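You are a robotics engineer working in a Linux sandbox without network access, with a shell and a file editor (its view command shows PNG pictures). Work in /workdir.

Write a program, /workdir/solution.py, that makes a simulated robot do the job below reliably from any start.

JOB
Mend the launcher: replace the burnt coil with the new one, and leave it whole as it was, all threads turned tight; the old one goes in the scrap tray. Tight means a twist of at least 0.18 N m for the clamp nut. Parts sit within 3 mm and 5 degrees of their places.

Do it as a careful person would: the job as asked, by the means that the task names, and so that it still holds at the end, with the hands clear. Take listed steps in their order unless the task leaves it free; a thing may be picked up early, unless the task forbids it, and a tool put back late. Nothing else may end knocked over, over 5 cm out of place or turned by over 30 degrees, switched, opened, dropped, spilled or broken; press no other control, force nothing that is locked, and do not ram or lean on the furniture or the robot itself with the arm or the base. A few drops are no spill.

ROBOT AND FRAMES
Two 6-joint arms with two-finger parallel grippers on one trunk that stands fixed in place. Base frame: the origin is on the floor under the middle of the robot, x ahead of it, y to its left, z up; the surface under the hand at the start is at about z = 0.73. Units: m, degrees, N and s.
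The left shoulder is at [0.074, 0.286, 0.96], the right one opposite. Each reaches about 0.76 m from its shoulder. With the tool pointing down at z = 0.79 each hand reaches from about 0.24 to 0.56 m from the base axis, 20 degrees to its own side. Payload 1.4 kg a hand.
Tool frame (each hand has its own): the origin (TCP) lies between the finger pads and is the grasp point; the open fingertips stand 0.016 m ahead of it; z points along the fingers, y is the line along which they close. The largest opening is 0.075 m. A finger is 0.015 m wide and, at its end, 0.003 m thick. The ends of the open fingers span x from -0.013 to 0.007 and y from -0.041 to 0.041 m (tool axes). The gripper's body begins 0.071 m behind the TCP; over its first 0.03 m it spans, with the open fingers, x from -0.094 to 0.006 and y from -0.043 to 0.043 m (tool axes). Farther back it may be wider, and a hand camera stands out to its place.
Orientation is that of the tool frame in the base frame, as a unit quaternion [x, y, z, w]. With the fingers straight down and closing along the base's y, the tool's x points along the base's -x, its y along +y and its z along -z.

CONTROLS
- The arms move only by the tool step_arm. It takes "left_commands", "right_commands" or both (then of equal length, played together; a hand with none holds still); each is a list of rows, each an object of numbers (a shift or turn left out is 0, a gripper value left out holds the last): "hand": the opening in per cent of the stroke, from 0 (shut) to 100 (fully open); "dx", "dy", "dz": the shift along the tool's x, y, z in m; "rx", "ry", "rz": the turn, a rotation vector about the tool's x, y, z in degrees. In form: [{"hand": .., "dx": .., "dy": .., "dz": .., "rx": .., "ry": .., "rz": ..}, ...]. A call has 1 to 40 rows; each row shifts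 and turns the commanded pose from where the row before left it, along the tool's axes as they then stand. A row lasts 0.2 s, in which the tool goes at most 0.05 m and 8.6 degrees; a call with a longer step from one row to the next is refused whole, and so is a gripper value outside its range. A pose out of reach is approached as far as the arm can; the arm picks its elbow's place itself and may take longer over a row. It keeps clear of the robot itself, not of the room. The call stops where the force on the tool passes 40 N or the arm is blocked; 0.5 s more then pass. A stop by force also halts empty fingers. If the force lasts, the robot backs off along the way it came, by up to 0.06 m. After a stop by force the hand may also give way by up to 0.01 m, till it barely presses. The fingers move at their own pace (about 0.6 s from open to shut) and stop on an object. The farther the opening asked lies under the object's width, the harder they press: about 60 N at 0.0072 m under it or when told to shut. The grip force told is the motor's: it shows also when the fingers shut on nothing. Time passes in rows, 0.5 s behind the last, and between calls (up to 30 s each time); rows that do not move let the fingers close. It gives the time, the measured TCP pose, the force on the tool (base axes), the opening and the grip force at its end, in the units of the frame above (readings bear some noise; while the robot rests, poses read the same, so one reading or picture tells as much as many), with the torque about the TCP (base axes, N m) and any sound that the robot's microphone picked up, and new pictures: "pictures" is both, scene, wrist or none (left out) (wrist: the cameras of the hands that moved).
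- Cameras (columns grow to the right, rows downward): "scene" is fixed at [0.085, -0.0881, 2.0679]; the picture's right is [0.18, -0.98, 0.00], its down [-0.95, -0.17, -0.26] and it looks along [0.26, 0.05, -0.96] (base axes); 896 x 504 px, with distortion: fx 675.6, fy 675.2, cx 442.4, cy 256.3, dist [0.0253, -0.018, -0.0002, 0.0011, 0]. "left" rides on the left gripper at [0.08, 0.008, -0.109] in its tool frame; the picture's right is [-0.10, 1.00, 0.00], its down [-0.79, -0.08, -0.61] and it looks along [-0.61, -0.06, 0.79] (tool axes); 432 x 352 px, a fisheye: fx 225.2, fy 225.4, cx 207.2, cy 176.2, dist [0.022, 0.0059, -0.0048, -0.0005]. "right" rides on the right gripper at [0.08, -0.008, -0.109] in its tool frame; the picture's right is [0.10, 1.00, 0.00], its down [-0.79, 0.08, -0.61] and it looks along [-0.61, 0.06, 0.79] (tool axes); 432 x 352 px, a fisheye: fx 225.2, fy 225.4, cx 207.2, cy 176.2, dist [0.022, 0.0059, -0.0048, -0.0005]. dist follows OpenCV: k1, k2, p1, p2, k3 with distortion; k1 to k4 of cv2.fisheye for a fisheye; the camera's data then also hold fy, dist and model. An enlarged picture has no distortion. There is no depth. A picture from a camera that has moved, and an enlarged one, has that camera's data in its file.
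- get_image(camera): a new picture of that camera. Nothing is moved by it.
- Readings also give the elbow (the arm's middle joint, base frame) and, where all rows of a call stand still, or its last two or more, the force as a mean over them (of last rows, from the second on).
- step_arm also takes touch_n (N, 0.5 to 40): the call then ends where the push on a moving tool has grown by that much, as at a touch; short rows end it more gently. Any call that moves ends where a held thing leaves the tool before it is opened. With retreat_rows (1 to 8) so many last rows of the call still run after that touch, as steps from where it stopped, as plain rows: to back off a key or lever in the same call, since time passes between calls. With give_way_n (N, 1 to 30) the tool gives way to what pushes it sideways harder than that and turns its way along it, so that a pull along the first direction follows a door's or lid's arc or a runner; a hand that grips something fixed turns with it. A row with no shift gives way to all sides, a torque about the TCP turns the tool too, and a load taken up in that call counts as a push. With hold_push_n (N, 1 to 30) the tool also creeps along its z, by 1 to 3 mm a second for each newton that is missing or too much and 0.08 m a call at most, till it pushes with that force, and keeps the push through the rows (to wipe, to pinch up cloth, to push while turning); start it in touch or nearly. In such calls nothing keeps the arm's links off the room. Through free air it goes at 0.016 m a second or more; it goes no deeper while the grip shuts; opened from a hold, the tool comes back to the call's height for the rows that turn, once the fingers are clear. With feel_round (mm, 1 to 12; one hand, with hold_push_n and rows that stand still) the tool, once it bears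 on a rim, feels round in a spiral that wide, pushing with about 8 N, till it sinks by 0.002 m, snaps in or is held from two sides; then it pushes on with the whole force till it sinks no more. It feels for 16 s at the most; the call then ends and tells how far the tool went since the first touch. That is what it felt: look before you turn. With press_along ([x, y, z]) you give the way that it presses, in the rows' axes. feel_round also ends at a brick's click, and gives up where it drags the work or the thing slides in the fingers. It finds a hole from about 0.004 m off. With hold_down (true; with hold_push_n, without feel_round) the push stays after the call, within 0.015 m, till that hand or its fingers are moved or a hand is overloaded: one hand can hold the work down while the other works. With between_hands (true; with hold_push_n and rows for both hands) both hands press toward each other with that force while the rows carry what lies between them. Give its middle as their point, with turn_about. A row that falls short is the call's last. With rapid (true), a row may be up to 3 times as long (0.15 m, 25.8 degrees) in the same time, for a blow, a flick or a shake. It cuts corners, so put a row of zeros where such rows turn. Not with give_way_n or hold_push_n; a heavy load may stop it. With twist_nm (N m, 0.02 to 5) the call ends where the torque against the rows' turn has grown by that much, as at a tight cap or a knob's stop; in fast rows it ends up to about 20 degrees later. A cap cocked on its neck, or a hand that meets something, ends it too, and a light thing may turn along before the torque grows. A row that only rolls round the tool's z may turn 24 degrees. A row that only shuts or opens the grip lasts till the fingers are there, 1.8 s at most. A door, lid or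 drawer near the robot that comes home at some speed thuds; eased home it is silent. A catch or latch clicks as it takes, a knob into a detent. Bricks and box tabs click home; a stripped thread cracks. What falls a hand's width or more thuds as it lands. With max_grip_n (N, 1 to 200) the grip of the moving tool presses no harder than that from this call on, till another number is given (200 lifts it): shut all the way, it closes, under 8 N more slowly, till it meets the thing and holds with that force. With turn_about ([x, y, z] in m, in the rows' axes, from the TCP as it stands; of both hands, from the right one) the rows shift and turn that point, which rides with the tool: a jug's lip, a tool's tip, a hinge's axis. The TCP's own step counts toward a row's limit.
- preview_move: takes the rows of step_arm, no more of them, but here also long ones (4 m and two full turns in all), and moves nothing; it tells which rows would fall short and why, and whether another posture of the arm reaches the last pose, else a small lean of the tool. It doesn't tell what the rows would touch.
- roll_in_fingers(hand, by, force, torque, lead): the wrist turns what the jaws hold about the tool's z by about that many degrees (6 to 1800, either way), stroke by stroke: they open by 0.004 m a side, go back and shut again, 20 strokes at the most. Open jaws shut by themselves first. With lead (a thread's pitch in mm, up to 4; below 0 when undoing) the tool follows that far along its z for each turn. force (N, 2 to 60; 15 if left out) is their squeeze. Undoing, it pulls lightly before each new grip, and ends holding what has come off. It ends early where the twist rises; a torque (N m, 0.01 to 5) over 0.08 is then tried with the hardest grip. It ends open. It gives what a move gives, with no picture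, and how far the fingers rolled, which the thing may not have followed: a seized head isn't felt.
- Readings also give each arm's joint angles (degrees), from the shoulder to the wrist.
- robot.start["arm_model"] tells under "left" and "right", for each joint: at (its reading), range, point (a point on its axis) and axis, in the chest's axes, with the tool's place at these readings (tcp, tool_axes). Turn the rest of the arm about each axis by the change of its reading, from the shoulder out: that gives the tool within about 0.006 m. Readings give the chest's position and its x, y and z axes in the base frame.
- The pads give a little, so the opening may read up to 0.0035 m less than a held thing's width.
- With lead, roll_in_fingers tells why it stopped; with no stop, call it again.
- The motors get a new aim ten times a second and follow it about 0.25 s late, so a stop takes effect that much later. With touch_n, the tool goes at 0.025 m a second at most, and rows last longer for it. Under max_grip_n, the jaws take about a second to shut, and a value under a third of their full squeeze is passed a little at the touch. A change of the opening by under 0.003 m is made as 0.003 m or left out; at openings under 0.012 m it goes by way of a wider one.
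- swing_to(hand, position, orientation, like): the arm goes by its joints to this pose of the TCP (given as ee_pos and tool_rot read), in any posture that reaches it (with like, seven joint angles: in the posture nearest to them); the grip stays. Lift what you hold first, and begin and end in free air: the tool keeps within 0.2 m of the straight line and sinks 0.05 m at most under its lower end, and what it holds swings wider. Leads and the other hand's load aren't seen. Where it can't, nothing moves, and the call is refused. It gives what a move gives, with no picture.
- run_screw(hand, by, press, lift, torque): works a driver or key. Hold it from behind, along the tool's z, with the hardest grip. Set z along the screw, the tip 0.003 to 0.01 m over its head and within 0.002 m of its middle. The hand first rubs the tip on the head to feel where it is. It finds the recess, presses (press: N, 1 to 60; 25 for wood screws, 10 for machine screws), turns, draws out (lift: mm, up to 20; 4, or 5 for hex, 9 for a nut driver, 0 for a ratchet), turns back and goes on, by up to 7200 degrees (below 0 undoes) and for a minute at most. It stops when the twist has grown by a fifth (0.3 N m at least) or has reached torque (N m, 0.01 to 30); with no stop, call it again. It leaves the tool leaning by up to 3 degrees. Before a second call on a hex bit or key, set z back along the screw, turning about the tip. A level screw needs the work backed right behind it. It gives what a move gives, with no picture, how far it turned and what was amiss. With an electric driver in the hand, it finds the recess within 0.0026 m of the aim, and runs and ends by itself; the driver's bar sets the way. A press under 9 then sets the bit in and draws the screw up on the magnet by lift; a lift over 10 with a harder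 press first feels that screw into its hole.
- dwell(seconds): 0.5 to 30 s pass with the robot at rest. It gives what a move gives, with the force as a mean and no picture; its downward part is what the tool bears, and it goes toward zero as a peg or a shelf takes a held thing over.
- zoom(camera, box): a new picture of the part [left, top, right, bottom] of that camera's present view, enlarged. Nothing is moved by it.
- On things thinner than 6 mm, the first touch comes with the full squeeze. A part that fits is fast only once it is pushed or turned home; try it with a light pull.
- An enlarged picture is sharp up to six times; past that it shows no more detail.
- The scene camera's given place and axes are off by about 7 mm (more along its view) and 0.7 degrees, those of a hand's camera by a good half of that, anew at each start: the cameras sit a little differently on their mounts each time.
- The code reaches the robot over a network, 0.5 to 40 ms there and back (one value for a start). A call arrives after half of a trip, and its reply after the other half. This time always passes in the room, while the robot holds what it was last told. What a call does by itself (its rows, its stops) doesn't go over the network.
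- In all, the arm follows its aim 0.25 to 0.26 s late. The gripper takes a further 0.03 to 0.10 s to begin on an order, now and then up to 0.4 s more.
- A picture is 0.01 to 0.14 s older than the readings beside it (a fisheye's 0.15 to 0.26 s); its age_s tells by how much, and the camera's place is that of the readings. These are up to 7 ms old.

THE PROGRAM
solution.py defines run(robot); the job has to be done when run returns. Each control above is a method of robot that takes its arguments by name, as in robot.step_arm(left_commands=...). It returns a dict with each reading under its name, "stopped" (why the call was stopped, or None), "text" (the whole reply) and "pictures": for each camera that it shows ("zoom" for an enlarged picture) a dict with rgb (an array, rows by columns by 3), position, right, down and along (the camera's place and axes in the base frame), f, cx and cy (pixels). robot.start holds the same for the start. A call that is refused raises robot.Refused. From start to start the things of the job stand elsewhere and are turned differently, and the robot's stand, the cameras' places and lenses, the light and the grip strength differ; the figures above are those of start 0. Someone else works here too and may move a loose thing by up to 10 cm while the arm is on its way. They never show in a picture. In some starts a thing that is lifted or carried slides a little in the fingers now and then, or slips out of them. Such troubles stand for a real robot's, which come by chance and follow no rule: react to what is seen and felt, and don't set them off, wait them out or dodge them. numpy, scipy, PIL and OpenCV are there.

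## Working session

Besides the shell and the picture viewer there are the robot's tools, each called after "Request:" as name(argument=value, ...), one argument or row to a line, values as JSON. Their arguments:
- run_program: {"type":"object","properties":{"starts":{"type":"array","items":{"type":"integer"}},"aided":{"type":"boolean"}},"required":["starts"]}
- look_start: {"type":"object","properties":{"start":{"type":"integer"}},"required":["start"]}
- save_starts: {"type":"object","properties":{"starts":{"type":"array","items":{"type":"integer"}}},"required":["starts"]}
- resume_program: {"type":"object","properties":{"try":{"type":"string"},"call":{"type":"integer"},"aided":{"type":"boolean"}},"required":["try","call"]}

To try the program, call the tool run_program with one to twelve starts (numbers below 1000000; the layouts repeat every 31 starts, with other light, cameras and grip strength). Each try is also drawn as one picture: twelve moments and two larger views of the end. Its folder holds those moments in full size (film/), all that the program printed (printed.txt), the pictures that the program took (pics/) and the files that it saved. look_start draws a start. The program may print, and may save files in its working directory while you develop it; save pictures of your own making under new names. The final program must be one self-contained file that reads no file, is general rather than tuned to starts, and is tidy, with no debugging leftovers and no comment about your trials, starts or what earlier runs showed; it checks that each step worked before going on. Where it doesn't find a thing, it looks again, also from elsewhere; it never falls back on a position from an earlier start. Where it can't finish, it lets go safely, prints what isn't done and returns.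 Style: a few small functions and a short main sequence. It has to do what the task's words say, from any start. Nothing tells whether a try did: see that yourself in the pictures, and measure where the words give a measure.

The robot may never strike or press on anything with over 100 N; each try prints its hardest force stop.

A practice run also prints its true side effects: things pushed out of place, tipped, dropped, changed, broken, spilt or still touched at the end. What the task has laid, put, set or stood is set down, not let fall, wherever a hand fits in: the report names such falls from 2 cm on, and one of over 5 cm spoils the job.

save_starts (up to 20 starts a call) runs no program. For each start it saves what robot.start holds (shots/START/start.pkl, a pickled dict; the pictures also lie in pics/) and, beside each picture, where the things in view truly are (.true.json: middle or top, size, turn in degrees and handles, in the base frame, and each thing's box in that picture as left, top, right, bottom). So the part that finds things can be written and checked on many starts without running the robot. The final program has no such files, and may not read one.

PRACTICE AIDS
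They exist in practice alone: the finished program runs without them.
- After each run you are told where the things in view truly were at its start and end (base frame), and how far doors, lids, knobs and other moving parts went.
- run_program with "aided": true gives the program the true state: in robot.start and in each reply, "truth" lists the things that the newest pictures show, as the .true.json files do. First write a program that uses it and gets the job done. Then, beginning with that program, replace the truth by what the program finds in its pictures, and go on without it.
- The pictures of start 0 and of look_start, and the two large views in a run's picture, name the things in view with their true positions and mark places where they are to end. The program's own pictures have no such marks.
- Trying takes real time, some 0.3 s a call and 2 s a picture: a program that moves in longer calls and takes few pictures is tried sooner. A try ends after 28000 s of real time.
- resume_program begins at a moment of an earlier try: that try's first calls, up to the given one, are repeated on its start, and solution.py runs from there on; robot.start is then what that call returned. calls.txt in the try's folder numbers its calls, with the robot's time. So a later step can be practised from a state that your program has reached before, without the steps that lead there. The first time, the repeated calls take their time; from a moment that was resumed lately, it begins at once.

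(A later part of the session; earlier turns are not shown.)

```bash
cd /workdir; cat src/e_handling.py
```

```text
# ---------------------------------------------------------------- picking and placing

GAP = 13 * MM  # how much wider than a part the fingers open
GRIP = 40      # N
TIGHT = 0.38   # N m beyond the joints' friction: the 0.18 asked for, and ample for the reading's error
ASKEW = 20     # degrees by which a part may be tipped as it is set down on the mat


def tools_for(part, where, hold, askew=0):
    """The tool poses, pointing more or less down, that hold the part like that when it is there.

    To keep the hand off the table the part may be `askew` by so many degrees; set down, it rights itself.
    """
    tools = [where @ like @ hold.tool for like in part.likes]
    leans = np.degrees([np.arctan2(tool[2, 0], -tool[2, 2]) for tool in tools])
    tools = map(swung, tools, np.clip(np.clip(leans, -35, 35) - leans, -askew, askew))
    return [tool for tool in tools if tool[2, 2] < -0.7]


def stance(bench, arm, part, where, hold, margin, askew=0):
    """One of those that the arm reaches, clear of everything; or None."""
    natural = arm.bearing(where[:3, 3]) / 2
    tools = sorted(tools_for(part, where, hold, askew),
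                   key=lambda tool: abs(wrap(heading(tool) - natural)) + 900 * abs(tool[2, 1]))
    bulk = np.vstack([arm.hand(hold.width).points, arm.bulk(hold.width + GAP)])
    table = min(TABLE + 4 * MM, apply(where, part.points)[:, 2].min()) - 5 * MM * (part.is_on(arm) or margin == 0)
    for tool in tools[:13]:
        clear = all(bench.clearance(apply(above(tool, height * MM), bulk), part, table=table)
                    > min(2.5 * margin - 1, 1.5) * MM for height in (0, 15, 35, 60))
        if clear and arm.reaches(tool, margin) and arm.reaches(above(tool, 50 * MM), margin / 2):
            return tool
    return None


def good_holds(bench, part):
    holds = [hold for hold in part.holds if hold.fine]
    return holds[bench.setbacks // 2:] + holds[:bench.setbacks // 2]


def makeshift_holds(part):
    """Those that leave the fingers room on the part as it lies, the most upright first."""
    def slant(hold):
        return min(((tool @ turn("y", 20))[2, 2] for tool in tools_for(part, part.pose, hold)), default=0)

    holds = [hold for hold in part.holds if not hold.fine
             and part.gap(apply(part.pose @ hold.tool, make_hand(round(hold.width / MM) + 6).points)) > 1.5 * MM]
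    return sorted(holds, key=lambda hold: slant(hold) + 0.1 * DICE.random())


def stops(bench, part, rests):
    """Places on the bare mat where the part can wait: by the launcher, and between the two arms."""
    near = bench.launcher.centre + ((-0.07, -0.18, 0) if part is bench.bridge else (-0.12, -0.03, 0))
    between = np.mean([arm.pivots[0] for arm in bench.arms.values()], axis=0) + (0.28, 0, 0)
    wishes = (near, between) if bench.setbacks % 6 < 3 else (between, near)
    lies = [turn("z", degrees) @ rest for rest in rests for degrees in (0, 40, -40, 90, -90)]
    return [Place(None, on_table(bench.free_spot(part, lie, wish)) @ lie) for lie in lies for wish in wishes]


def plan(bench, part, goals):
    """Arm, hold and place for the first leg of the shortest way to a goal, by way of the mat if need be."""
    ways = [way for holds in (good_holds(bench, part), makeshift_holds(part))
            for way in itertools.product(bench.arms.values(), holds)]
    places = [part.place] + goals + stops(bench, part, part.rests)

    @functools.lru_cache(maxsize=None)
    def suits(way, place, margin, askew):
        (arm, hold), place = ways[way], places[place]
        if place.support:
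            return hold.fine and stance(bench, arm, part, place.pose, hold, margin) is not None
        return stance(bench, arm, part, place.pose, hold, margin, askew) is not None

    def leg(start, ends, margin):
        return next(((*ways[w], places[end]) for w in range(len(ways)) if suits(w, start, margin, 0)
                     for end in ends if suits(w, end, margin, ASKEW)), None)

    for margin, detours in [(AMPLE, 0), *itertools.product((1.0, 0.3), range(4))]:
        ends = range(1, len(goals) + 1)
        for _ in range(detours):
            ends = [stop for stop in range(len(goals) + 1, len(places)) if leg(stop, ends, margin)]
        if leg(0, ends, margin):
            return leg(0, ends, margin)
    raise Setback(f"there is no way to take the {part.name} where it belongs")


def approach(bench, part, hold):
    """Bring the open fingers round a part, looking again at each stage in case it has moved."""
    arm = bench.arm

    def tool(height):
        found = stance(bench, arm, part, part.pose, hold, margin=0)
        if found is None:
            raise Setback(f"the {part.name} can no longer be gripped as planned")
        return above(found, height)

    def look():
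        if part.is_on(bench.launcher):
            bench.confirm(bench.launcher)
            bench.notice(part)
        else:
            if bench.launcher.gap(apply(part.pose, part.points)) < 15 * MM:
                bench.notice(bench.launcher)
            bench.confirm(part)

    bench.travel(tool(45 * MM))
    arm.play([], opening=hold.width + GAP)
    look()
    arm.move(tool(20 * MM))
    look()
    if arm.descend(tool(0), 4 * MM):
        if apart(arm.pose, tool(0))[0] > 3 * MM:
            raise Setback(f"the fingers met something on their way to the {part.name}")
        arm.ease()


def grasp(bench, part, hold):
    """Close the fingers on a part and lift it a little, with no more pull than its weight takes."""
    arm = bench.arm
    part.place = Place(None, part.pose)
    arm.grip(GRIP)
    if abs(arm.opening - hold.width + MM) > 3.5 * MM:
        raise Setback(f"the fingers did not close on the {part.name} as they should")
    if not pull_off(bench, part, 7):
        raise Setback(f"the {part.name} does not come up")


def pull_off(bench, part, newtons):
    """Tells whether the gripped part has come up under that pull; it is then held."""
    arm, place = bench.arm, part.place
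    part.place = Place(arm, inv(arm.pose) @ part.pose)
    if arm.tug(newtons):
        arm.grip(GRIP)
    else:
        part.place = place
    return part.is_on(arm)


def check_load(bench):
    """See how the part lies in the fingers now, as it may have slid or swung. Tells whether it was seen."""
    arm, part = bench.arm, bench.load
    seen = bench.measure(part, [swung(arm.pose, a) @ part.place.offset for a in (0, -12, 12, -25, 25)], 12 * MM)
    if seen is not None:
        part.place = Place(arm, inv(arm.pose) @ seen)
    return seen is not None


def check_place(bench, place):
    """Look at the place again: its support may have been moved, or something put on it."""
    if place.support:
        return bench.confirm(place.support)
    bench.survey()
    if bench.room(bench.load, place.pose).ravel()[np.linalg.norm(GRID - place.pose[:2, 3], axis=-1).argmin()] < 10 * MM:
        raise Setback(f"the place for the {bench.load.name} is no longer free")


def put_stance(bench, place, margin):
    """The tool pose that sets the held part on a place, or None."""
    hold = Hold(inv(bench.load.place.offset), bench.arm.opening)
    return stance(bench, bench.arm, bench.load, place.pose, hold, margin, 0 if place.support else ASKEW)


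def bring(bench, place):
    """Lower the held part onto a place till it bears there, steering by the camera where it is a close fit."""
    arm, part = bench.arm, bench.load

    def tool(height):
        found = put_stance(bench, place, 0)
        if found is None:
            raise Setback(f"the {part.name} cannot be put down as it lies in the fingers")
        return rise(place.depth + height) @ found

    def look():
        if not check_load(bench):
            raise Setback(f"the {part.name} is not seen in the fingers")
        check_place(bench, place)

    bench.travel(tool(30 * MM))
    look()
    arm.move(tool(26 * MM), pace=8 * MM)
    if place.depth:
        arm.descend(tool(9 * MM), 2.5 * MM)
        look()
        borne = arm.descend(tool(-MM), 1.5 * MM) or arm.descend(tool(-place.depth - 5 * MM), 1.5 * MM, steer=False)
        look()
    else:
        borne = arm.descend(tool(-20 * MM), 2 * MM)
    if not (borne and part.fits(part.pose, place.pose, *((2.6 * MM, 4) if place.depth else (18 * MM, ASKEW + 8)))):
        raise Setback(f"the {part.name} did not go down into its place")


def release(bench, place):
    """Let go of the part, which now rests on the place, and lift the fingers clear of it."""
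    arm = bench.arm
    arm.ease()
    bench.load.place = place
    arm.play([], opening=arm.opening + GAP)
    arm.lift(25 * MM)


def let_go(bench):
    """Set what is held down on the bare mat, however it lies in the fingers."""
    part = bench.load
    floor = grip_at(on_table(stops(bench, part, part.rests[:1])[0].pose[:3, 3]), 15)
    bench.travel(rise(0.08) @ floor)
    bench.arm.descend(floor, 2 * MM)
    release(bench, Place(None, part.pose))


def pick_up(bench, part, goals):
    """Find a part and lift it. Gives the place to take it to first."""
    bench.find(bench.launcher if part.is_on(bench.launcher) else part)
    arm, hold, place = plan(bench, part, goals)
    bench.engage(arm)
    approach(bench, part, hold)
    grasp(bench, part, hold)
    return place


def carry(bench, part, goals):
    """Take a part to one of the goals, changing grip or hands on the mat if need be. Ends still holding it."""
    if bench.load and goals[0].support:
        bench.find(goals[0].support)
    for _ in range(7):
        places = goals + stops(bench, part, part.rests) if bench.load and check_load(bench) else []
        place = next((p for p in places if put_stance(bench, p, 0.3) is not None), None)
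        if bench.load and not place:
            let_go(bench)
        place = place or pick_up(bench, part, goals)
        bring(bench, place)
        if any(place is goal for goal in goals):
            return place
        release(bench, place)
    raise Setback(f"the {part.name} has not got to its place")


# ---------------------------------------------------------------- turning the nuts

def on_stud(nut):
    """Whether the nut, as last seen, is on its stud; if so, it is noted there."""
    x, y, z = apply(inv(nut.seat.pose), nut.centre)
    if np.hypot(x, y) < 4 * MM and abs(z - THREAD / 2) < 8 * MM:
        nut.place = Place(nut.seat.support, rise(z) @ nut.seat.offset)
    return nut.is_on(nut.seat.support)


def raised(bench, nut):
    """Look how far the nut stands over its seat."""
    bench.notice(bench.launcher)
    nut.place = Place(None, nut.pose)
    if not (bench.notice(nut, [nut.pose], 10 * MM) and on_stud(nut)):
        raise Setback("the clamp nut is not seen on its stud")
    return (nut.pose - nut.seat.pose)[2, 3]


class Spanner:
    """A hand around a nut on its stud; it swings about the stud as far as the arm goes."""

    def __init__(self, bench, arm, nut, hold):
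        self.bench, self.arm, self.nut, self.hold = bench, arm, nut, hold
        middle = arm.bearing(nut.centre)
        self.first, self.last = (middle + 5 * way * sum(1 for _ in itertools.takewhile(
            self.is_free, middle + way * np.arange(5, 101, 5))) for way in (-1, 1))

    @property
    def angle(self):
        return heading(self.arm.pose @ inv(self.hold.tool))

    def tool(self, angle, height=0.0):
        return pose(self.nut.centre + UP * height) @ turn("z", angle) @ self.hold.tool

    def is_free(self, angle):
        points = apply(self.tool(angle, 10 * MM), self.arm.bulk(self.hold.width + GAP))
        return (abs(angle) < max(105 - 15 * self.bench.setbacks, 60) and self.arm.reaches(self.tool(angle), AMPLE)
                and self.bench.clearance(points, self.nut) > 5 * MM)

    def swing(self, to, height=0.0, lead=0.0, **options):
        """Swing the hand to that angle, rising by `lead` for each degree."""
        start = self.angle
        angles = np.linspace(start, to, int(abs(to - start) / 23) + 2)[1:]
        self.arm.move(*(self.tool(a, height + lead * (a - start)) for a in angles), **options)

    def go_back(self, to):
        self.swing(to, opening=self.hold.width + GAP)
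        self.arm.restate()
        self.arm.settle(self.tool(to))

    def stroke(self, to, newtons, push=MM):
        """Grip the nut and turn it to that angle, following the thread with a slight push. Gives how far it rose."""
        start = self.angle
        self.swing(to, -push, PITCH / 360, opening=0, max_grip_n=newtons)
        if abs(self.arm.opening - self.hold.width) > 4 * MM:
            self.nut.place = Place(None, self.nut.pose)
            raise Setback("the fingers have lost the clamp nut")
        risen = (self.angle - start) * PITCH / 360
        self.nut.place = Place(self.bench.launcher, rise(risen) @ self.nut.place.offset)
        return risen


def reach_for_nut(bench, nut):
    """Bring the open fingers round a nut on its stud, having first learnt the arm's errors over the swing."""
    bench.find(bench.launcher)
    best = max((Spanner(bench, arm, nut, hold) for arm in bench.arms.values() for hold in good_holds(bench, nut)),
               key=lambda spanner: min(spanner.last - spanner.first, 120))
    if best.last - best.first < 40:
        raise Setback("no hand can turn the clamp nut where it is")
    bench.engage(best.arm)
    for angle in (best.first + 10, best.last - 10):
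        bench.travel(best.tool(angle, 25 * MM))
        bench.notice(bench.launcher)
    approach(bench, nut, best.hold)
    return Spanner(bench, best.arm, nut, best.hold)


def unscrew(bench, nut):
    """Turn a nut up its stud till a light pull lifts it off. Ends holding it."""
    spanner = reach_for_nut(bench, nut)
    for count in range(40):
        spanner.go_back(spanner.first)
        if count % 3 == 0:
            height = raised(bench, nut)
        height += spanner.stroke(spanner.last, GRIP if height < MM else 25)
        if height > THREAD - 0.3 * MM and pull_off(bench, nut, 1 + TOUCH):
            return
    raise Setback("the clamp nut does not come off")


def start_thread(bench, nut):
    """Set the nut on its stud and turn it into the thread under a light push."""
    carry(bench, nut, [Place(bench.launcher, rise(THREAD - 0.8 * MM) @ nut.seat.offset, 4 * MM)])
    arm = bench.arm
    nut.place = Place(bench.launcher, pose(apply(inv(bench.launcher.pose), nut.centre)))
    hold = Hold(inv(pose(nut.centre) @ turn("z", heading(arm.pose))) @ arm.pose, arm.opening)
    spanner = Spanner(bench, arm, nut, hold)
    spanner.stroke(spanner.first, 25, push=3 * MM)
    arm.lift(25 * MM, opening=hold.width + GAP)


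def run_down(bench, nut):
    """Screw a nut on till it bears on the bridge, feeling for that in short steps over the last turn."""
    spanner, stiff = reach_for_nut(bench, nut), False
    for count in range(40):
        spanner.go_back(spanner.last)
        if count % 3 == 0 or stiff:
            height = raised(bench, nut)
        if stiff and height < 1 * MM:
            return bench.arm.lift(25 * MM)
        for angle in np.linspace(spanner.last, spanner.first, 2 if height > 1.5 * MM else 11)[1:]:
            height += spanner.stroke(angle, 25, push=2 * MM if height > THREAD - MM else MM)
            stiff = bench.arm.moment[2] > 0.2
            if stiff:
                break
    raise Setback("the clamp nut does not run down its thread")


def tighten(bench, nut):
    """Turn a seated nut on in small steps till it is well past the twist that counts as tight."""
    spanner = reach_for_nut(bench, nut)
    arm = bench.arm
    for _ in range(4):
        start = min(spanner.last, spanner.first + 130)
        spanner.go_back(start)
        raised(bench, nut)
        arm.move(spanner.tool(start - 5))
        friction = arm.moment[2]
        arm.settle(spanner.tool(start - 5))
        arm.grip(50)
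        for angle in np.arange(start - 8, spanner.first, -3):
            arm.move(spanner.tool(angle))
            if arm.moment[2] - friction > TIGHT:
                arm.play([], opening=spanner.hold.width + GAP)
                if raised(bench, nut) < 1 * MM:
                    return arm.lift(25 * MM)
                break
    raise Setback("the clamp nut does not get tight")
```

```bash
cd /workdir; cat src/f_job.py
```

```text
# ---------------------------------------------------------------- the job

def look_round(bench):
    bench.find(bench.launcher)
    for part in (bench.burnt, bench.bridge, *bench.nuts):
        part.place = part.seat
    bench.find(bench.tray)
    bench.find(bench.new)


def set_aside(bench, part):
    release(bench, carry(bench, part, stops(bench, part, part.rests[:1])))


def is_threaded(bench, nut):
    if not nut.place.support:
        bench.find(nut)
    return not bench.load and on_stud(nut)


def take_off(bench, nut):
    if is_threaded(bench, nut):
        unscrew(bench, nut)
    set_aside(bench, nut)


def screw_on(bench, nut):
    if not is_threaded(bench, nut):
        start_thread(bench, nut)
    run_down(bench, nut)


def scrap(bench, part):
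    """Set a part down in the tray. One that has fallen in is set down anew if it can be."""
    tray = bench.tray

    def is_in_tray():
        return not bench.load and all(np.abs(apply(inv(tray.pose), part.centre)) < np.multiply((45, 35, 42), MM))

    if bench.setbacks < 4 or not is_in_tray():
        floor = [inv(tray.pose) @ pose(tray.pose[:3, 3]) @ turn("z", degrees) @ pose((x, 0, 4 * MM))
                 for x in (0, -10 * MM) for degrees in (20, 45, -10, -45, 80)]
        release(bench, carry(bench, part, [Place(tray, spot @ part.rests[0]) for spot in floor]))
    bench.find(part)
    if not is_in_tray():
        raise Setback(f"the {part.name} does not lie in the scrap tray")


def install(bench, part):
    release(bench, carry(bench, part, [part.seat]))
    if not (bench.notice(part) and part.is_on(bench.launcher)):
        raise Setback(f"the {part.name} does not sit in its place")


def look_over(bench):
    bench.look_out(*LOOKOUTS[0])
    bench.find(bench.bridge)


def is_clamped(bench):
    return bench.bridge.fits(bench.bridge.pose, bench.bridge.seat.pose, 10 * MM, 6)


def back_off(bench):
    """After a setback: note a part that has left the fingers, open empty fingers, and rise clear."""
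    arm, load = bench.arm, bench.load
    arm.play([arm.aim] * 3)
    if load and arm.opening < 10 * MM:
        load.place = Place(None, on_table(load.centre, heading(load.pose)) @ load.rests[0])
    arm.lift(25 * MM, opening=None if bench.load else min(arm.opening + GAP, STROKE))


def persist(bench, step, *things):
    """Do a step, taking it up again from where things stand after each setback, every other time with a new grip."""
    for attempt in range(12):
        bench.setbacks = attempt
        try:
            return step(bench, *things)
        except Setback as setback:
            print(f"Trying again: {setback}.")
            with contextlib.suppress(Setback):
                back_off(bench)
                if bench.load and attempt % 2:
                    let_go(bench)
    raise Stuck("it failed twelve times")


def leave(bench):
    """Set down whatever is still held, and take the hand clear."""
    if bench.load:
        let_go(bench)
    bench.park()


def work(bench, steps):
    """Do the steps in their order. Tells whether all were done, and prints those that were not."""
    for count, (_, step, *things) in enumerate(steps):
        try:
            persist(bench, step, *things)
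        except (Stuck, bench.arm.robot.Refused) as reason:
            print(f"Stopped: {reason}. Not done: {'; '.join(words for words, *_ in steps[count:])}.")
            return False
    return True


def run(robot):
    bench = Bench(robot)
    near, far = bench.nuts
    unclamp = [("take off the near clamp nut", take_off, near),
               ("take off the far clamp nut", take_off, far),
               ("take off the clamp bridge", set_aside, bench.bridge)]
    swap = [("put the burnt coil in the scrap tray", scrap, bench.burnt),
            ("seat the new coil", install, bench.new)]
    clamp = [("put the clamp bridge back", install, bench.bridge),
             ("screw on the far clamp nut", screw_on, far),
             ("screw on the near clamp nut", screw_on, near),
             ("tighten the near clamp nut", tighten, near),
             ("tighten the far clamp nut", tighten, far),
             ("look the launcher over", look_over)]
    done = work(bench, [("find the launcher, the tray and the new coil", look_round)] + unclamp + swap + clamp)
    if done and not is_clamped(bench):
        done = work(bench, unclamp + clamp)
    if done:
        print("The launcher is mended." if is_clamped(bench) else "Not done: the clamp bridge is out of its place.")
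    work(bench, [("take the hands clear", leave)])
```

```bash
cd /workdir; cat src/c_arm.py
```

```text
# ---------------------------------------------------------------- the arms

JOINTS = [0, 1, 3, 4, 5, 6]
PARKING = {"right": (0.26, -0.42), "left": (0.26, 0.42)}
STROKE = 75 * MM
TOUCH = 3.5  # N beyond the joints' friction that tell of a contact
AMPLE = 1.75  # margin of reach within which a moving arm keeps closely to its path
JOINT_OFFSET = np.array([1, 2, 2, 2, 1, 1])  # how far each joint's reading may be off, in degrees
JOINT_SAG = np.array([0.2, 0.6, 0.6, 0.6, 0.5, 0.4])
JOINT_PLAY = np.array([0.1, 0.05, 0.05, 0.1, 0.1, 0.15])
SAG_SPAN = np.radians([120, 60, 80, 80, 80, 150])
State = namedtuple("State", "joints travel sightings jacobian fixed creep")


class Arm:
    """One arm. Poses are true ones: what its camera has seen teaches it the error of its readings."""

    def __init__(self, robot, side):
        self.robot, self.side = robot, side
        model = robot.start["arm_model"][side]
        chest = pose(robot.start["chest position"], np.transpose(robot.start["chest axes"]))
        self.home = np.radians(model["at"])[JOINTS]
        self.limits = np.radians(model["range"])[JOINTS]
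        self.pivots = apply(chest, model["point"])[JOINTS]
        self.axes = unit(np.array(model["axis"])[JOINTS] @ chest[:3, :3].T)
        self.flange = chest @ pose(model["tcp"], np.transpose(model["tool_axes"]))
        self.joints, self.travel = self.home, 0.0
        self.lessons, self.weights, self.precision, self.sightings = [], [], None, 0
        self.take_in(robot.start)
        self.aim, self.at_rest, self.calibrated = self.read, True, False
        self.lens, self.white = robot.start["pictures"][side], np.ones(3)
        axes = Rotation.from_matrix(np.transpose([self.lens[key] for key in ("right", "down", "along")]))
        self.mount = inv(self.read) @ pose(self.lens["position"], axes.as_matrix())

    def take_in(self, reply):
        place, rotation, self.force, self.moment, self.opening, angles = (
            np.array(reply[f"{self.side}_{key}"])
            for key in ("ee_pos", "tool_rot", "contact_force", "moment", "gripper_width", "joint angles"))
        joints = np.radians(angles)[JOINTS]
        self.joints, self.travel = joints, self.travel + np.abs(joints - self.joints).sum()
        self.read = pose(place, Rotation.from_quat(rotation).as_matrix())
        self.pose = displaced(self.read, self.error(joints))

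    # Kinematics

    def forward(self, joints):
        """Tool pose and Jacobian at these joint angles."""
        chain, lines = np.eye(4), []
        swings = Rotation.from_rotvec(self.axes * (joints - self.home)[:, None]).as_matrix()
        for pivot, axis, swing in zip(self.pivots, self.axes, swings):
            lines.append((apply(chain, pivot), chain[:3, :3] @ axis))
            chain = chain @ pose(pivot - swing @ pivot, swing)
        tool = chain @ self.flange
        pivots, axes = np.transpose(lines, (1, 0, 2))
        return tool, np.hstack([np.cross(axes, tool[:3, 3] - pivots), axes]).T

    def inverse(self, reading, joints):
        """Joint angles, sought from the given ones, at which the tool's pose reads so; and whether they reach it."""
        for _ in range(15):
            now, jacobian = self.forward(joints)
            miss = difference(reading, now)
            if np.abs(miss).max() < 0.5 * MM:
                return joints, True
            step = np.linalg.solve(jacobian.T @ jacobian + 1e-4 * np.eye(6), jacobian.T @ miss)
            joints = np.clip(joints + step / max(1, np.abs(step).max() / 0.6), *self.limits.T)
        return joints, False

    def solve(self, tool):
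        """Joint angles for a true tool pose, and whether they reach it."""
        joints, _ = self.inverse(displaced(tool, difference(self.read, self.pose)), np.radians([0, 40, 90, 30, 90, 0]))
        return self.inverse(displaced(tool, -self.error(joints)), joints)

    def reaches(self, tool, margin=1.0):
        """Whether the arm gets there with its elbow bent, clear of its joints' stops and of the parked other arm."""
        joints, reached = self.solve(tool)
        bent = joints[2] > (20 + 16 * margin) * DEG
        alone = np.linalg.norm(tool[:2, 3] * (1, -1) - PARKING[self.side]) > 0.25
        return reached and bent and alone and np.abs(self.limits.T - joints).min() > (1 + 5 * margin) * DEG

    def within_reach(self, tool):
        """The pose, with the fingers tipped away from the shoulder as far as it takes to get there."""
        axis = unit(np.cross(tool[:3, 3] - self.pivots[0], UP))
        tipped = (displaced(tool, np.r_[0, 0, 0, axis * degrees * DEG]) for degrees in range(0, 40, 3))
        return next((p for p in tipped if self.reaches(p, 0.5)), tool)

    def bearing(self, place):
        x, y = place[:2] - self.pivots[0, :2]
        return np.degrees(np.arctan2(y, x))

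    # The error of the readings, as a Gaussian process over postures

    def state(self, joints):
        """How errors of the joints, the base and the camera's mount show at the tool in this posture."""
        tool, jacobian = self.forward(joints)
        yaw = np.r_[np.cross(UP, tool[:3, 3] - GRID.mean(axis=(0, 1)) @ np.eye(2, 3)), UP]
        level = np.column_stack([np.eye(6)[0] * MM, np.eye(6)[1] * MM, yaw * 0.15 * DEG])
        fixed = np.column_stack([12 * level, np.eye(6)[2] * 8 * MM,
                                 np.kron(np.diag([1.5 * MM, 0.5 * DEG]), tool[:3, :3])])
        return State(joints, self.travel + np.abs(joints - self.joints).sum(), self.sightings,
                     jacobian * DEG, fixed, 0.25 * level)

    @staticmethod
    def covariance(a, b):
        """Covariance of the errors in two states: fixed offsets, sag, play and the landmark's creep."""
        alike = np.exp(-0.5 * np.sum(((a.joints - b.joints) / SAG_SPAN) ** 2))
        recent = np.exp(-abs(a.travel - b.travel) / (40 * DEG))
        variance = JOINT_OFFSET ** 2 + JOINT_SAG ** 2 * alike + JOINT_PLAY ** 2 * recent
        return ((a.jacobian * variance) @ b.jacobian.T + a.fixed @ b.fixed.T
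                + min(a.sightings, b.sightings) * a.creep @ b.creep.T)

    def learn(self, tool, noise):
        """Take in the true tool pose that the camera has just measured, with its covariance."""
        self.sightings += 1
        noise = noise + np.diag(np.repeat([0.1 * MM, 0.07 * DEG], 3) ** 2)
        self.lessons.append((self.state(self.joints), difference(tool, self.read), noise))
        if len(self.lessons) > 50:
            postures = np.array([lesson[0].joints for lesson in self.lessons])
            gaps = np.abs(postures[:, None] - postures).sum(axis=2) + 99 * np.tri(len(postures))
            del self.lessons[gaps.min(axis=1).argmin()]
        states, errors, noises = zip(*self.lessons)
        joint = np.block([[self.covariance(a, b) for b in states] for a in states]) + block_diag(*noises)
        self.precision = np.linalg.inv(joint)
        self.weights = (self.precision @ np.concatenate(errors)).reshape(-1, 6)
        self.pose = displaced(self.read, self.error(self.joints))

    def doubt(self, place):
        """How far off, in distance and degrees, the arm may see a thing at this place, given its lessons so far."""
        state, shift = self.state(self.joints), lever(place - self.pose[:3, 3])
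        shared = np.hstack([self.covariance(state, lesson[0]) for lesson in self.lessons])
        left = shift @ (self.covariance(state, state) - shared @ self.precision @ shared.T) @ shift.T
        return np.sqrt(np.abs(np.diag(left)).reshape(2, 3).sum(axis=1)) / (1, DEG)

    def error(self, joints):
        state = self.state(joints)
        return sum((self.covariance(state, lesson[0]) @ w for lesson, w in zip(self.lessons, self.weights)),
                   np.zeros(6))

    def reading_for(self, tool):
        """What the arm will read when the tool is truly there."""
        return displaced(tool, -self.error(self.solve(tool)[0]))

    # Motion

    def play(self, aims, opening=None, **options):
        """Set the fingers, then run through commanded poses, a row each."""
        aims = aims if opening is None else [self.aim] + aims
        self.at_rest = False
        for first in range(0, len(aims), 40):
            rows = []
            for aim in aims[first:first + 40]:
                step = to_twist(inv(self.aim) @ aim) / np.repeat([1, DEG], 3)
                rows.append(dict(zip(("dx", "dy", "dz", "rx", "ry", "rz"), step.round(8).tolist())))
                self.aim = aim
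            if opening is not None:
                rows[0]["hand"] = float(np.clip(100 * opening / STROKE, 0, 100))
            self.heed(self.robot.step_arm(**{f"{self.side}_commands": rows}, **options))

    def heed(self, reply):
        """Take in the reply to a move, which may have been cut short."""
        self.take_in(reply)
        trouble = reply["stopped"] or next((w for w in ("out of reach", "leant on something") if w in reply["text"]), "")
        if trouble:
            self.aim = self.read
            raise Setback(f"the {self.side} arm: {trouble.split(';')[0]}")

    def restate(self):
        """Give the commanded pose anew as a whole, since the small errors of the rows add up."""
        if self.reaches(self.pose, 0):
            with contextlib.suppress(self.robot.Refused):
                self.heed(self.robot.swing_to(
                    hand=self.side, position=self.aim[:3, 3].tolist(),
                    orientation=Rotation.from_matrix(self.aim[:3, :3]).as_quat().tolist(),
                    like=np.insert(np.degrees(self.joints), 2, 0).tolist()))

    def move(self, *tools, pace=30 * MM, **options):
        """Go in straight lines through true poses. The tool would stray from them if the joints turned fast."""
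        aims, joints = [self.aim], self.joints
        for tool in tools:
            before, joints = joints, self.solve(tool)[0]
            start, end = aims[-1], displaced(tool, -self.error(joints))
            rows = int(max(*apart(end, start) / (pace, 8), *np.abs(joints - before)[1:5] / (4 * DEG))) + 1
            aims += [displaced(start, difference(end, start) * (i + 1) / rows) for i in range(rows)]
        self.play(aims[1:], **options)

    def lift(self, height, **options):
        self.move(above(self.pose, height), pace=8 * MM, **options)

    def settle(self, tool):
        """Nudge the command till the soft, sticky joints have really brought the tool there."""
        goal = self.reading_for(tool)
        for _ in range(4):
            if apart(goal, self.read)[0] > 7 * MM:
                raise Setback(f"the {self.side} hand is held up")
            if any(apart(goal, self.read) > (1.3 * MM, 0.8)):
                self.play([displaced(self.aim, 0.75 * difference(goal, self.read))])

    def descend(self, tool, stride, steer=True):
        """Go down to a true pose in even strides, which keeps the joints' lag steady, steering onto the line to it.

        Tells whether the tool came to bear on something first.
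        """
        goal, limit, down = self.reading_for(tool), max(self.force[2], 1) + TOUCH, np.r_[-upward(tool), 0, 0, 0]
        for count in range(int(difference(goal, self.read) @ down / stride) + 6):
            miss = difference(goal, self.read)
            if miss @ down < 0.7 * MM or self.force[2] > limit:
                break
            step = down * np.clip(miss @ down, MM, stride) + (miss - miss @ down * down) * steer * (0.5 if count else 0.8)
            self.play([displaced(self.aim, step / max(1, *apart(goal, self.read) / (40 * MM, 8)))])
        return self.force[2] > limit

    def ease(self):
        """Take the push off what the tool bears on."""
        for _ in range(8):
            if self.force[2] > 0.5:
                self.play([rise(MM) @ self.aim])

    def tug(self, newtons):
        """Pull up no harder than that. Tells whether what is gripped came along; if not, the pull is taken off."""
        aim = self.aim
        for height in (1.5, 3, 4.5, 6, 8, 10, 13, 16, 19):
            self.play([rise(height * MM) @ aim])
            if self.force[2] < -newtons:
                self.play([aim])
                return False
        return True

    def grip(self, newtons):
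        self.play([], opening=0, max_grip_n=newtons)

    # Pictures

    def hand(self, opening=None):
        return make_hand(round(float(self.opening if opening is None else opening) / MM)).at(self.pose)

    def bulk(self, opening=None):
        """Points all over the hand and the wrist, in the tool frame."""
        return np.vstack([self.hand(opening).points, WRIST])

    def zoom(self, corners):
        if not self.at_rest:
            self.take_in(self.robot.dwell(seconds=0.5))
            self.at_rest = True
        picture = self.robot.zoom(camera=self.side, box=[int(c) for c in corners])["pictures"]["zoom"]
        return View(picture["rgb"] / self.white, picture["f"], (picture["cx"], picture["cy"]), self.pose @ self.mount)

    def overview(self):
        return self.zoom(np.tile(self.lens["rgb"].shape[1::-1], 2) * (0.08, 0.03, 0.9, 0.6))

    def view(self, place, radius):
        """An enlarged picture of a ball of that radius, or None if the camera does not face it."""
        x, y, z = apply(inv(self.pose @ self.mount), place)
        lens, off_axis, size = self.lens, np.hypot(x, y) + 1e-9, np.array(self.lens["rgb"].shape[1::-1])
        middle = np.array([x, y]) * lens["f"] * np.arctan2(off_axis, z) / off_axis + (lens["cx"], lens["cy"])
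        half = np.clip(lens["f"] * np.arctan(radius / np.hypot(off_axis, z)), 30, 150)
        if np.any(np.abs(middle - size / 2) > (size + half) / 2 - 25) or off_axis > 1.7 * z:
            return None
        return self.zoom(np.r_[np.maximum(middle - half, 0), np.minimum(middle + half, size)])
```

```bash
cd /workdir; cat src/d_bench.py; cat src/b_models.py; cat my/build.sh my/none.py
```

```text
# ---------------------------------------------------------------- the work place: moving about and looking

SURE, VERY_SURE = 0.55, 0.64  # share of a thing's edges that must be found before a fit is believed
LOOKOUTS = [("right", 0.37, -0.06), ("left", 0.37, 0.17), ("right", 0.40, -0.30), ("right", 0.46, -0.14),
            ("left", 0.47, 0.20), ("right", 0.28, -0.12), ("left", 0.28, 0.12)]


def aloft(x, y):
    return grip_at(on_table((x, y)) @ rise(0.25 - 0.4 * max(x - 0.4, 0)), 10)


def stamp(cells, points, value):
    return cv2.fillConvexPoly(cells, cv2.convexHull((points[:, ::-1] / CELL).round().astype(np.int32)), value)


class Bench:
    """The two arms and what they know of the things before them."""

    def __init__(self, robot):
        self.arms = {side: Arm(robot, side) for side in ("right", "left")}
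        self.arm = self.arms["left"]
        self.launcher, self.tray, self.bridge = make_launcher(), make_tray(), make_bridge()
        self.burnt = make_coil("burnt coil", "soot", "char", "dark")
        self.new = make_coil("new coil", "white", "copper", "orange")
        self.nuts = [make_nut(), make_nut()]
        self.things = [self.launcher, self.tray, self.bridge, self.burnt, self.new, *self.nuts, make_platform()]
        self.burnt.seat = self.new.seat = Place(self.launcher, rise(33.5 * MM), 10 * MM)
        self.bridge.seat = Place(self.launcher, rise(69.9 * MM), 15.3 * MM)
        for nut, x in zip(self.nuts, (-STUD, STUD)):
            nut.seat = Place(self.launcher, pose((x, 0, 71.9 * MM)))
        self.bare_mat = np.zeros(GRID.shape[:2], bool)
        self.setbacks = 0  # in the present step; as they mount up, it is gone about in other ways

    @property
    def load(self):
        return next((t for t in self.things if t.is_on(self.arm)), None)

    def known(self, *but):
        return [t for t in self.things if t.place and t not in but]

    # Moving about

    def use(self, arm):
        """Work with this arm from now on; the other one goes out of the way."""
        if arm is not self.arm:
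            self.park()
            self.arm = arm

    def park(self):
        self.travel(aloft(*PARKING[self.arm.side]))

    def clearance(self, points, *but, table=TABLE):
        return min([points[:, 2].min() - table] + [t.gap(points) for t in self.known(*but)])

    def travel(self, tool):
        """Go up, across and down to a pose, high enough to clear what is in the way."""
        arm, load, start = self.arm, self.load, self.arm.pose
        body = np.vstack([arm.bulk()] + ([apply(load.place.offset, load.points)] if load else []))
        swing = wrap(heading(tool) - arm.bearing(tool[:3, 3])) - wrap(heading(start) - arm.bearing(tool[:3, 3]))
        spin = np.eye(6)[5] * swing * DEG
        change = difference(displaced(tool, -spin), start)
        distance = np.linalg.norm(change[:2])
        line = [displaced(displaced(start, s * change), s * spin)
                for s in np.linspace(0, 1, int(max(distance / (25 * MM), abs(swing) / 7)) + 2)]
        lowest = TABLE + 0.11 if distance > 60 * MM and not load else min(start[2, 3], tool[2, 3])
        for height in lowest + np.arange(0, 0.16, 8 * MM):
            path = [rise(max(height - p[2, 3], 0)) @ p for p in line]
            if all(self.clearance(apply(p, body), load) > min(4 * MM + distance / 3, 14 * MM) for p in path):
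                break
        arm.move(*map(arm.within_reach, path), tool)
        arm.restate()

    # Looking

    def calibrate(self):
        """Find where the camera really sits on the hand from the fingers' outline, and its tint from their grey."""
        arm = self.arm
        arm.play([], opening=STROKE)
        view = arm.view(arm.pose[:3, 3], 52 * MM)
        guesses = [pose(view.pose[:3, 2] * depth * MM) @ arm.pose for depth in (0, -4, 4, -8, 8, -12, 12)]
        found = recognise(view, arm.hand(), guesses, [], 12 * MM, spread=(5, 0.4))
        if found.share > VERY_SURE:
            arm.mount, arm.calibrated = inv(found.pose) @ arm.pose @ arm.mount, True
            pixels = view.pixels(8)
            grey = np.median(sample(view.rgb, pixels)[covered(view, [arm.hand().at(found.pose)], pixels)], axis=0)
            arm.white = grey / grey.mean()

    def take_bearings(self, found):
        """Let the arm learn its true pose from the launcher as seen, unless it is the launcher that has moved."""
        arm, launcher = self.arm, self.launcher
        facing = launcher.pose[:3, 0] if launcher.place else (1, 0, 0)
        seen = found.pose @ turn("z", 0 if found.pose[:3, 0] @ facing > 0 else 180)
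        level = on_table(seen[:3, 3], heading(seen))
        if not launcher.place:
            level[:2, 3] += (arm.pose - level @ inv(seen) @ arm.pose)[:2, 3]
        if not launcher.place or (arm.lessons and any(
                apart(level, launcher.pose) > 3 * arm.doubt(launcher.centre) + (8 * MM, 2.5))):
            launcher.place = Place(None, level)
        to_tool = lever((arm.pose - seen)[:3, 3]) @ np.kron(np.eye(2), found.pose[:3, :3])
        arm.learn(launcher.pose @ inv(seen) @ arm.pose, 4 * to_tool @ np.linalg.inv(found.info) @ to_tool.T)

    def measure(self, thing, guesses=None, reach=15 * MM):
        """The thing's pose as the working hand sees it near one of the guesses, or None if it is not there."""
        arm, guesses = self.arm, guesses or thing.whereabouts()
        too_flat = thing is self.launcher and unit((arm.pose @ arm.mount - guesses[0])[:3, 3])[2] < 0.48
        view = None if too_flat else arm.view(apply(guesses[0], thing.middle), 0.9 * thing.radius + reach)
        if view is None:
            return None
        riders = [t for t in self.things if t.is_on(thing)]
        found = recognise(view, thing, guesses, self.known(thing, *riders) + [arm.hand()], reach, riders)
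        if found.share < (VERY_SURE if thing is self.launcher else SURE):
            return None
        if thing is self.launcher:
            self.take_bearings(found)
            return thing.pose
        if thing is self.tray:
            eye, sight = view.pose[:3, 3], (found.pose - view.pose)[:3, 3]
            return on_table(eye + sight * (TABLE - eye[2]) / sight[2], heading(found.pose))
        return thing.squared(found.pose)

    def notice(self, thing, guesses=None, reach=15 * MM):
        """Measure a thing and note where it is. One that is still at its place on another thing stays on it."""
        seen = self.measure(thing, guesses, reach)
        if seen is not None and not (thing.place and thing.place.support and thing.fits(seen, thing.pose, 4 * MM, 6)):
            thing.place = Place(None, seen)
        return seen is not None

    def confirm(self, thing):
        """Look at a thing again from here; someone may have moved it."""
        expected = thing.pose
        if not (self.notice(thing) and thing.fits(thing.pose, expected, 25 * MM, 20)):
            raise Setback(f"the {thing.name} is not where it was")

    def survey(self):
        """Take a wide picture, and note where it shows bare mat."""
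        view = self.arm.overview()
        look, seen = from_above(view, 0, [self.arm.hand()] + self.known())
        self.bare_mat = np.where(seen, coloured(cv2.medianBlur(look.astype(np.float32), 3), "mat"), self.bare_mat)
        return view

    def spot(self, thing):
        """Look for a thing from where the hand is: where it was, in its seat, then all around."""
        if thing.place and (self.notice(thing, reach=(20 if self.arm.lessons else 50) * MM)
                            or thing.seat and self.notice(thing, [thing.seat.pose])):
            return True
        grounds = [t for t in (self.launcher, self.tray) if t.place and thing.holds]
        screens = [t for t in self.known(thing, *grounds) if not t.is_on(thing)] + [self.arm.hand()]
        spots = likely_spots(self.survey(), thing, screens, grounds)
        ways = [thing.lying_at, thing.tumbled_at] if thing.place and thing.holds else [thing.lying_at]
        return any(self.notice(thing, way(spot), 10 * MM + thing.radius / 4) for way in ways for spot in spots)

    def find(self, thing):
        """See that a thing is still in its place, or look for it from one lookout after another, the nearest first."""
        lookouts = [lookout for lookout in LOOKOUTS if not self.load or lookout[0] == self.arm.side]
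        if thing.place:
            if self.arm.lessons and self.notice(thing, reach=20 * MM):
                return
            lookouts.sort(key=lambda lookout: np.linalg.norm(thing.centre[:2] - lookout[1:] - (0.08, 0))
                          + 0.15 * (lookout[0] != self.arm.side))
        if not any(self.look_out(*lookout) and self.spot(thing) for lookout in lookouts):
            raise Setback(f"the {thing.name} is nowhere to be seen")

    def look_out(self, side, x, y):
        """Bring a hand over the table and let it take its bearings. Tells whether it has them."""
        self.use(self.arms[side])
        self.travel(aloft(x, y))
        if not self.arm.calibrated:
            self.calibrate()
        if self.arm.calibrated:
            self.spot(self.launcher)
        return bool(self.arm.lessons)

    def engage(self, arm):
        """Change to an arm, and see that it has its bearings."""
        self.use(arm)
        if not (arm.lessons or any(self.look_out(*lookout) for lookout in LOOKOUTS if lookout[0] == arm.side)):
            raise Setback(f"the {arm.side} hand does not see the launcher")

    def room(self, part, lie):
        """For each cell of the table, how much bare mat would be left round the part if it lay there turned like that."""
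        bare = cv2.morphologyEx(self.bare_mat.astype(np.uint8), cv2.MORPH_CLOSE, np.ones((5, 5)))
        for thing in self.known(part):
            stamp(bare, apply(thing.pose, thing.points)[:, :2] - GRID[0, 0], 0)
        footprint = stamp(np.zeros((49, 49), np.uint8), part.points @ lie[:2, :3].T + 24 * CELL, 1)
        return cv2.erode(cv2.distanceTransform(bare, cv2.DIST_L2, 5), footprint) * CELL

    def free_spot(self, part, lie, wish):
        """The spot with room for the part and the fingers that lies nearest to the wish."""
        lack = np.maximum(32 * MM - self.room(part, lie), 0)
        return GRID.reshape(-1, 2)[(np.linalg.norm((GRID - wish[:2]) * (2, 1), axis=-1) + 20 * lack).argmin()]


# ---------------------------------------------------------------- the things (sizes in mm)

# The tool's pose in the part's frame, the width gripped, and whether the grip is good for a close fit.
Hold = namedtuple("Hold", "tool width fine", defaults=[True])
HALF_TURN = [np.eye(4), turn("z", 180)]
LEANS = (25, 15, 33, 5, 40, -5)
STUD = 46 * MM
PITCH = 1 * MM
THREAD = 6 * MM
WRIST = np.vstack([drum(r, (-136, -166, -196), sides=60) - (44, 0, 0) for r in (70, 82, 94)]) * MM


def grip_at(frame, lean):
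    """Tool pose whose pads close along the frame's y on its origin, the wrist leaning back to -x."""
    return frame @ turn("y", 180 - lean) @ rise(-9 * MM)


def swung(tool, degrees):
    """The tool pose, turned about the line through its pads."""
    return tool @ rise(9 * MM) @ turn("y", degrees) @ rise(-9 * MM)


def holds_at(height, width):
    """The good grips, from above at that height."""
    return [Hold(grip_at(rise(height * MM), lean), width * MM) for lean in LEANS]


def holds_round(point, axis, width):
    """Makeshift grips for a part that has fallen: from all round a point, closing along that axis."""
    frames = [pose(np.multiply(point, MM)) @ turn("z", 90 * (axis == "x")) @ half for half in HALF_TURN]
    return [Hold(grip_at(frame, lean), width * MM, False) for frame in frames for lean in range(0, 360, 20)]


def make_launcher():
    """Its origin is on the table under the coil's seat; the rails run along y, the posts stand on x."""
    top = np.vstack([box((-62.05, 62.05), (-110, 110), [6.3]), box((-61, 61), (-109, 109), [6.2])])
    solids = [Solid(top, "steel"), Solid(box((-62, 62), (-109.9, 109.9), (0, 6.2)), "black", traced=False)]
    rail = (15.1, 6.3), (15.1, 33.3), (7.9, 33.3), (4.5, 26.6), (4.5, 6.3)
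    post = drum(7.05, (6.3, 56.3), sides=6)[:, [1, 0, 2]]
    stud = np.vstack([drum(3.05, (56.3, 70.5), sides=12), drum(2.1, [72], sides=12)])
    for s in (-1, 1):
        ys = (26 * s, 108.1 * s)
        solids += [Solid([(t * x, y, z) for y in ys for x, z in rail], "yellow") for t in (-1, 1)]
        solids += [Solid(box((-4.5, 4.5), ys, (6.3, 26.6)), "yellow"),
                   Solid(box((-26.4, 26.4), (23.6 * s, 26 * s), (6.3, 19.7)), "yellow"),
                   Solid(box((24.1 * s, 26.4 * s), (-26, 26), (6.3, 19.7)), "yellow")]
        solids += [Solid(corners + (s * STUD / MM, 0, 0), "steel") for corners in (post, stud)]
    return Thing("launcher", solids, "yellow", HALF_TURN)


def make_bridge():
    solids = [Solid(box((-7.45, 7.45), (-22.9, 22.9), (-12.2, 13.3)), "orange")]
    for s in (-1, 1):
        solids += [Solid(box((7.45 * s, 57.7 * s), (-10.9, 10.9), (-13.15, -7)), "orange"),
                   Solid(drum(4, (-13.17, -6.98), sides=16) + (s * STUD / MM, 0, 0), "rust")]
    holds = holds_at(3, 46) + holds_round((0, 0, 0), "y", 46) + holds_round((0, 17, 4), "x", 15)
    return Thing("clamp bridge", solids, "orange", HALF_TURN, [turn("x", a) for a in (0, 90, 180)], holds)


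def make_nut():
    knob = np.vstack([drum(13.6, [-3.75]), drum(14, (-2.8, 7.85)), drum(13.25, [9])])
    solids = [Solid(knob, "black"), Solid(drum(9, (-8.9, -3.75)), "brass"),
              Solid(drum(3.37, (-8.92, 9.02), sides=16), "hole")]
    holds = holds_at(4.6, 27) + holds_round((0, 0, 3.5), "y", 27) + holds_round((0, 0, -2), "y", 27)
    holds += [Hold(grip_at(turn("x", side) @ rise(3 * MM), 0), 18 * MM, False) for side in (-90, 90)]
    return Thing("clamp nut", solids, "dark", [turn("z", a) for a in range(0, 360, 15)],
                 [turn("y", a) for a in (0, 90, 180)], holds)


def make_coil(name, flange, wire, colour):
    """Its bore runs along y."""
    solids = [Solid(box((-22.6, 22.6), (17.9 * s, 21.95 * s), (-22.6, 22.6)), flange) for s in (-1, 1)]
    solids += [Solid(drum(radius, (-half, half))[:, [0, 2, 1]], paint)
               for radius, half, paint in ((20.05, 17.9, wire), (12.15, 22, "ring"))]
    holds = holds_at(14, 44) + holds_round((12, 0, 12), "y", 44) + holds_round((0, 18, 12), "x", 45)
    return Thing(name, solids, colour, [turn("y", a) @ half for a in range(0, 360, 90) for half in HALF_TURN],
                 [np.eye(4), turn("x", 90)], holds)


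def make_tray():
    def ring(x, y, cut):
        quarter = np.array([(x, y - cut), (x - 0.3 * cut, y - 0.3 * cut), (x - cut, y)])
        half = np.vstack([quarter, quarter[::-1] * (-1, 1)])
        return np.vstack([half, -half])

    outer, inner = ring(60, 50, 7), ring(57, 47, 4)
    walls = [Solid([(*rim[k], z) for rim in (outer, inner) for k in (i - 1, i) for z in (1, 28)], "red")
             for i in range(len(outer))]
    floor = Solid([(*corner, z) for corner in inner for z in (0, 4)], "red", traced=False)
    return Thing("scrap tray", walls + [floor], "red", HALF_TURN, creased=False)


@functools.lru_cache(maxsize=None)
def make_hand(opening):
    """The gripper in the tool frame; a finger's sections are (z, least x, most x, inner y, outer y)."""
    sections = [(16, -5.9, 6.5, 0, 2.9), (-10.9, -29.2, 6.7, 0.75, 7.5), (-36, -51.3, 6.6, 2.45, 18),
                (-50, -85, 8, 0, 27), (-75, -90, 8, 0, 27)]
    fingers = [Solid([(x, s * (opening / 2 + y), z) for z, *span in pair for x in span[:2] for y in span[2:]],
                     "black", traced=i < 2) for s in (-1, 1) for i, pair in enumerate(zip(sections, sections[1:]))]
    body = box((-94, 8), (-60, 60), (-130, -58))
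    camera = [(x, y, z) for y in (-26, 26) for x, z in ((60, -96), (94, -96), (110, -115), (110, -140), (60, -140))]
    bulk = [Solid(corners, "black", traced=False) for corners in (body, camera)]
    return Thing("hand", fingers + bulk, creased=False)


def make_platform():
    """The robot's own table, on which its arms stand, in the base frame."""
    return Thing("platform", [Solid(box((-100, 165), (-450, 450), (800, 890)), "black")]).at(np.eye(4))
#!/bin/bash
cd /workdir
if [ -z "$1" ]; then cat src/[a-z]_*.py > solution.py; else cat src/[a-z]_*.py my/dbg.py "$@" > solution.py; fi
python3 -m py_compile solution.py; rm -rf __pycache__
```

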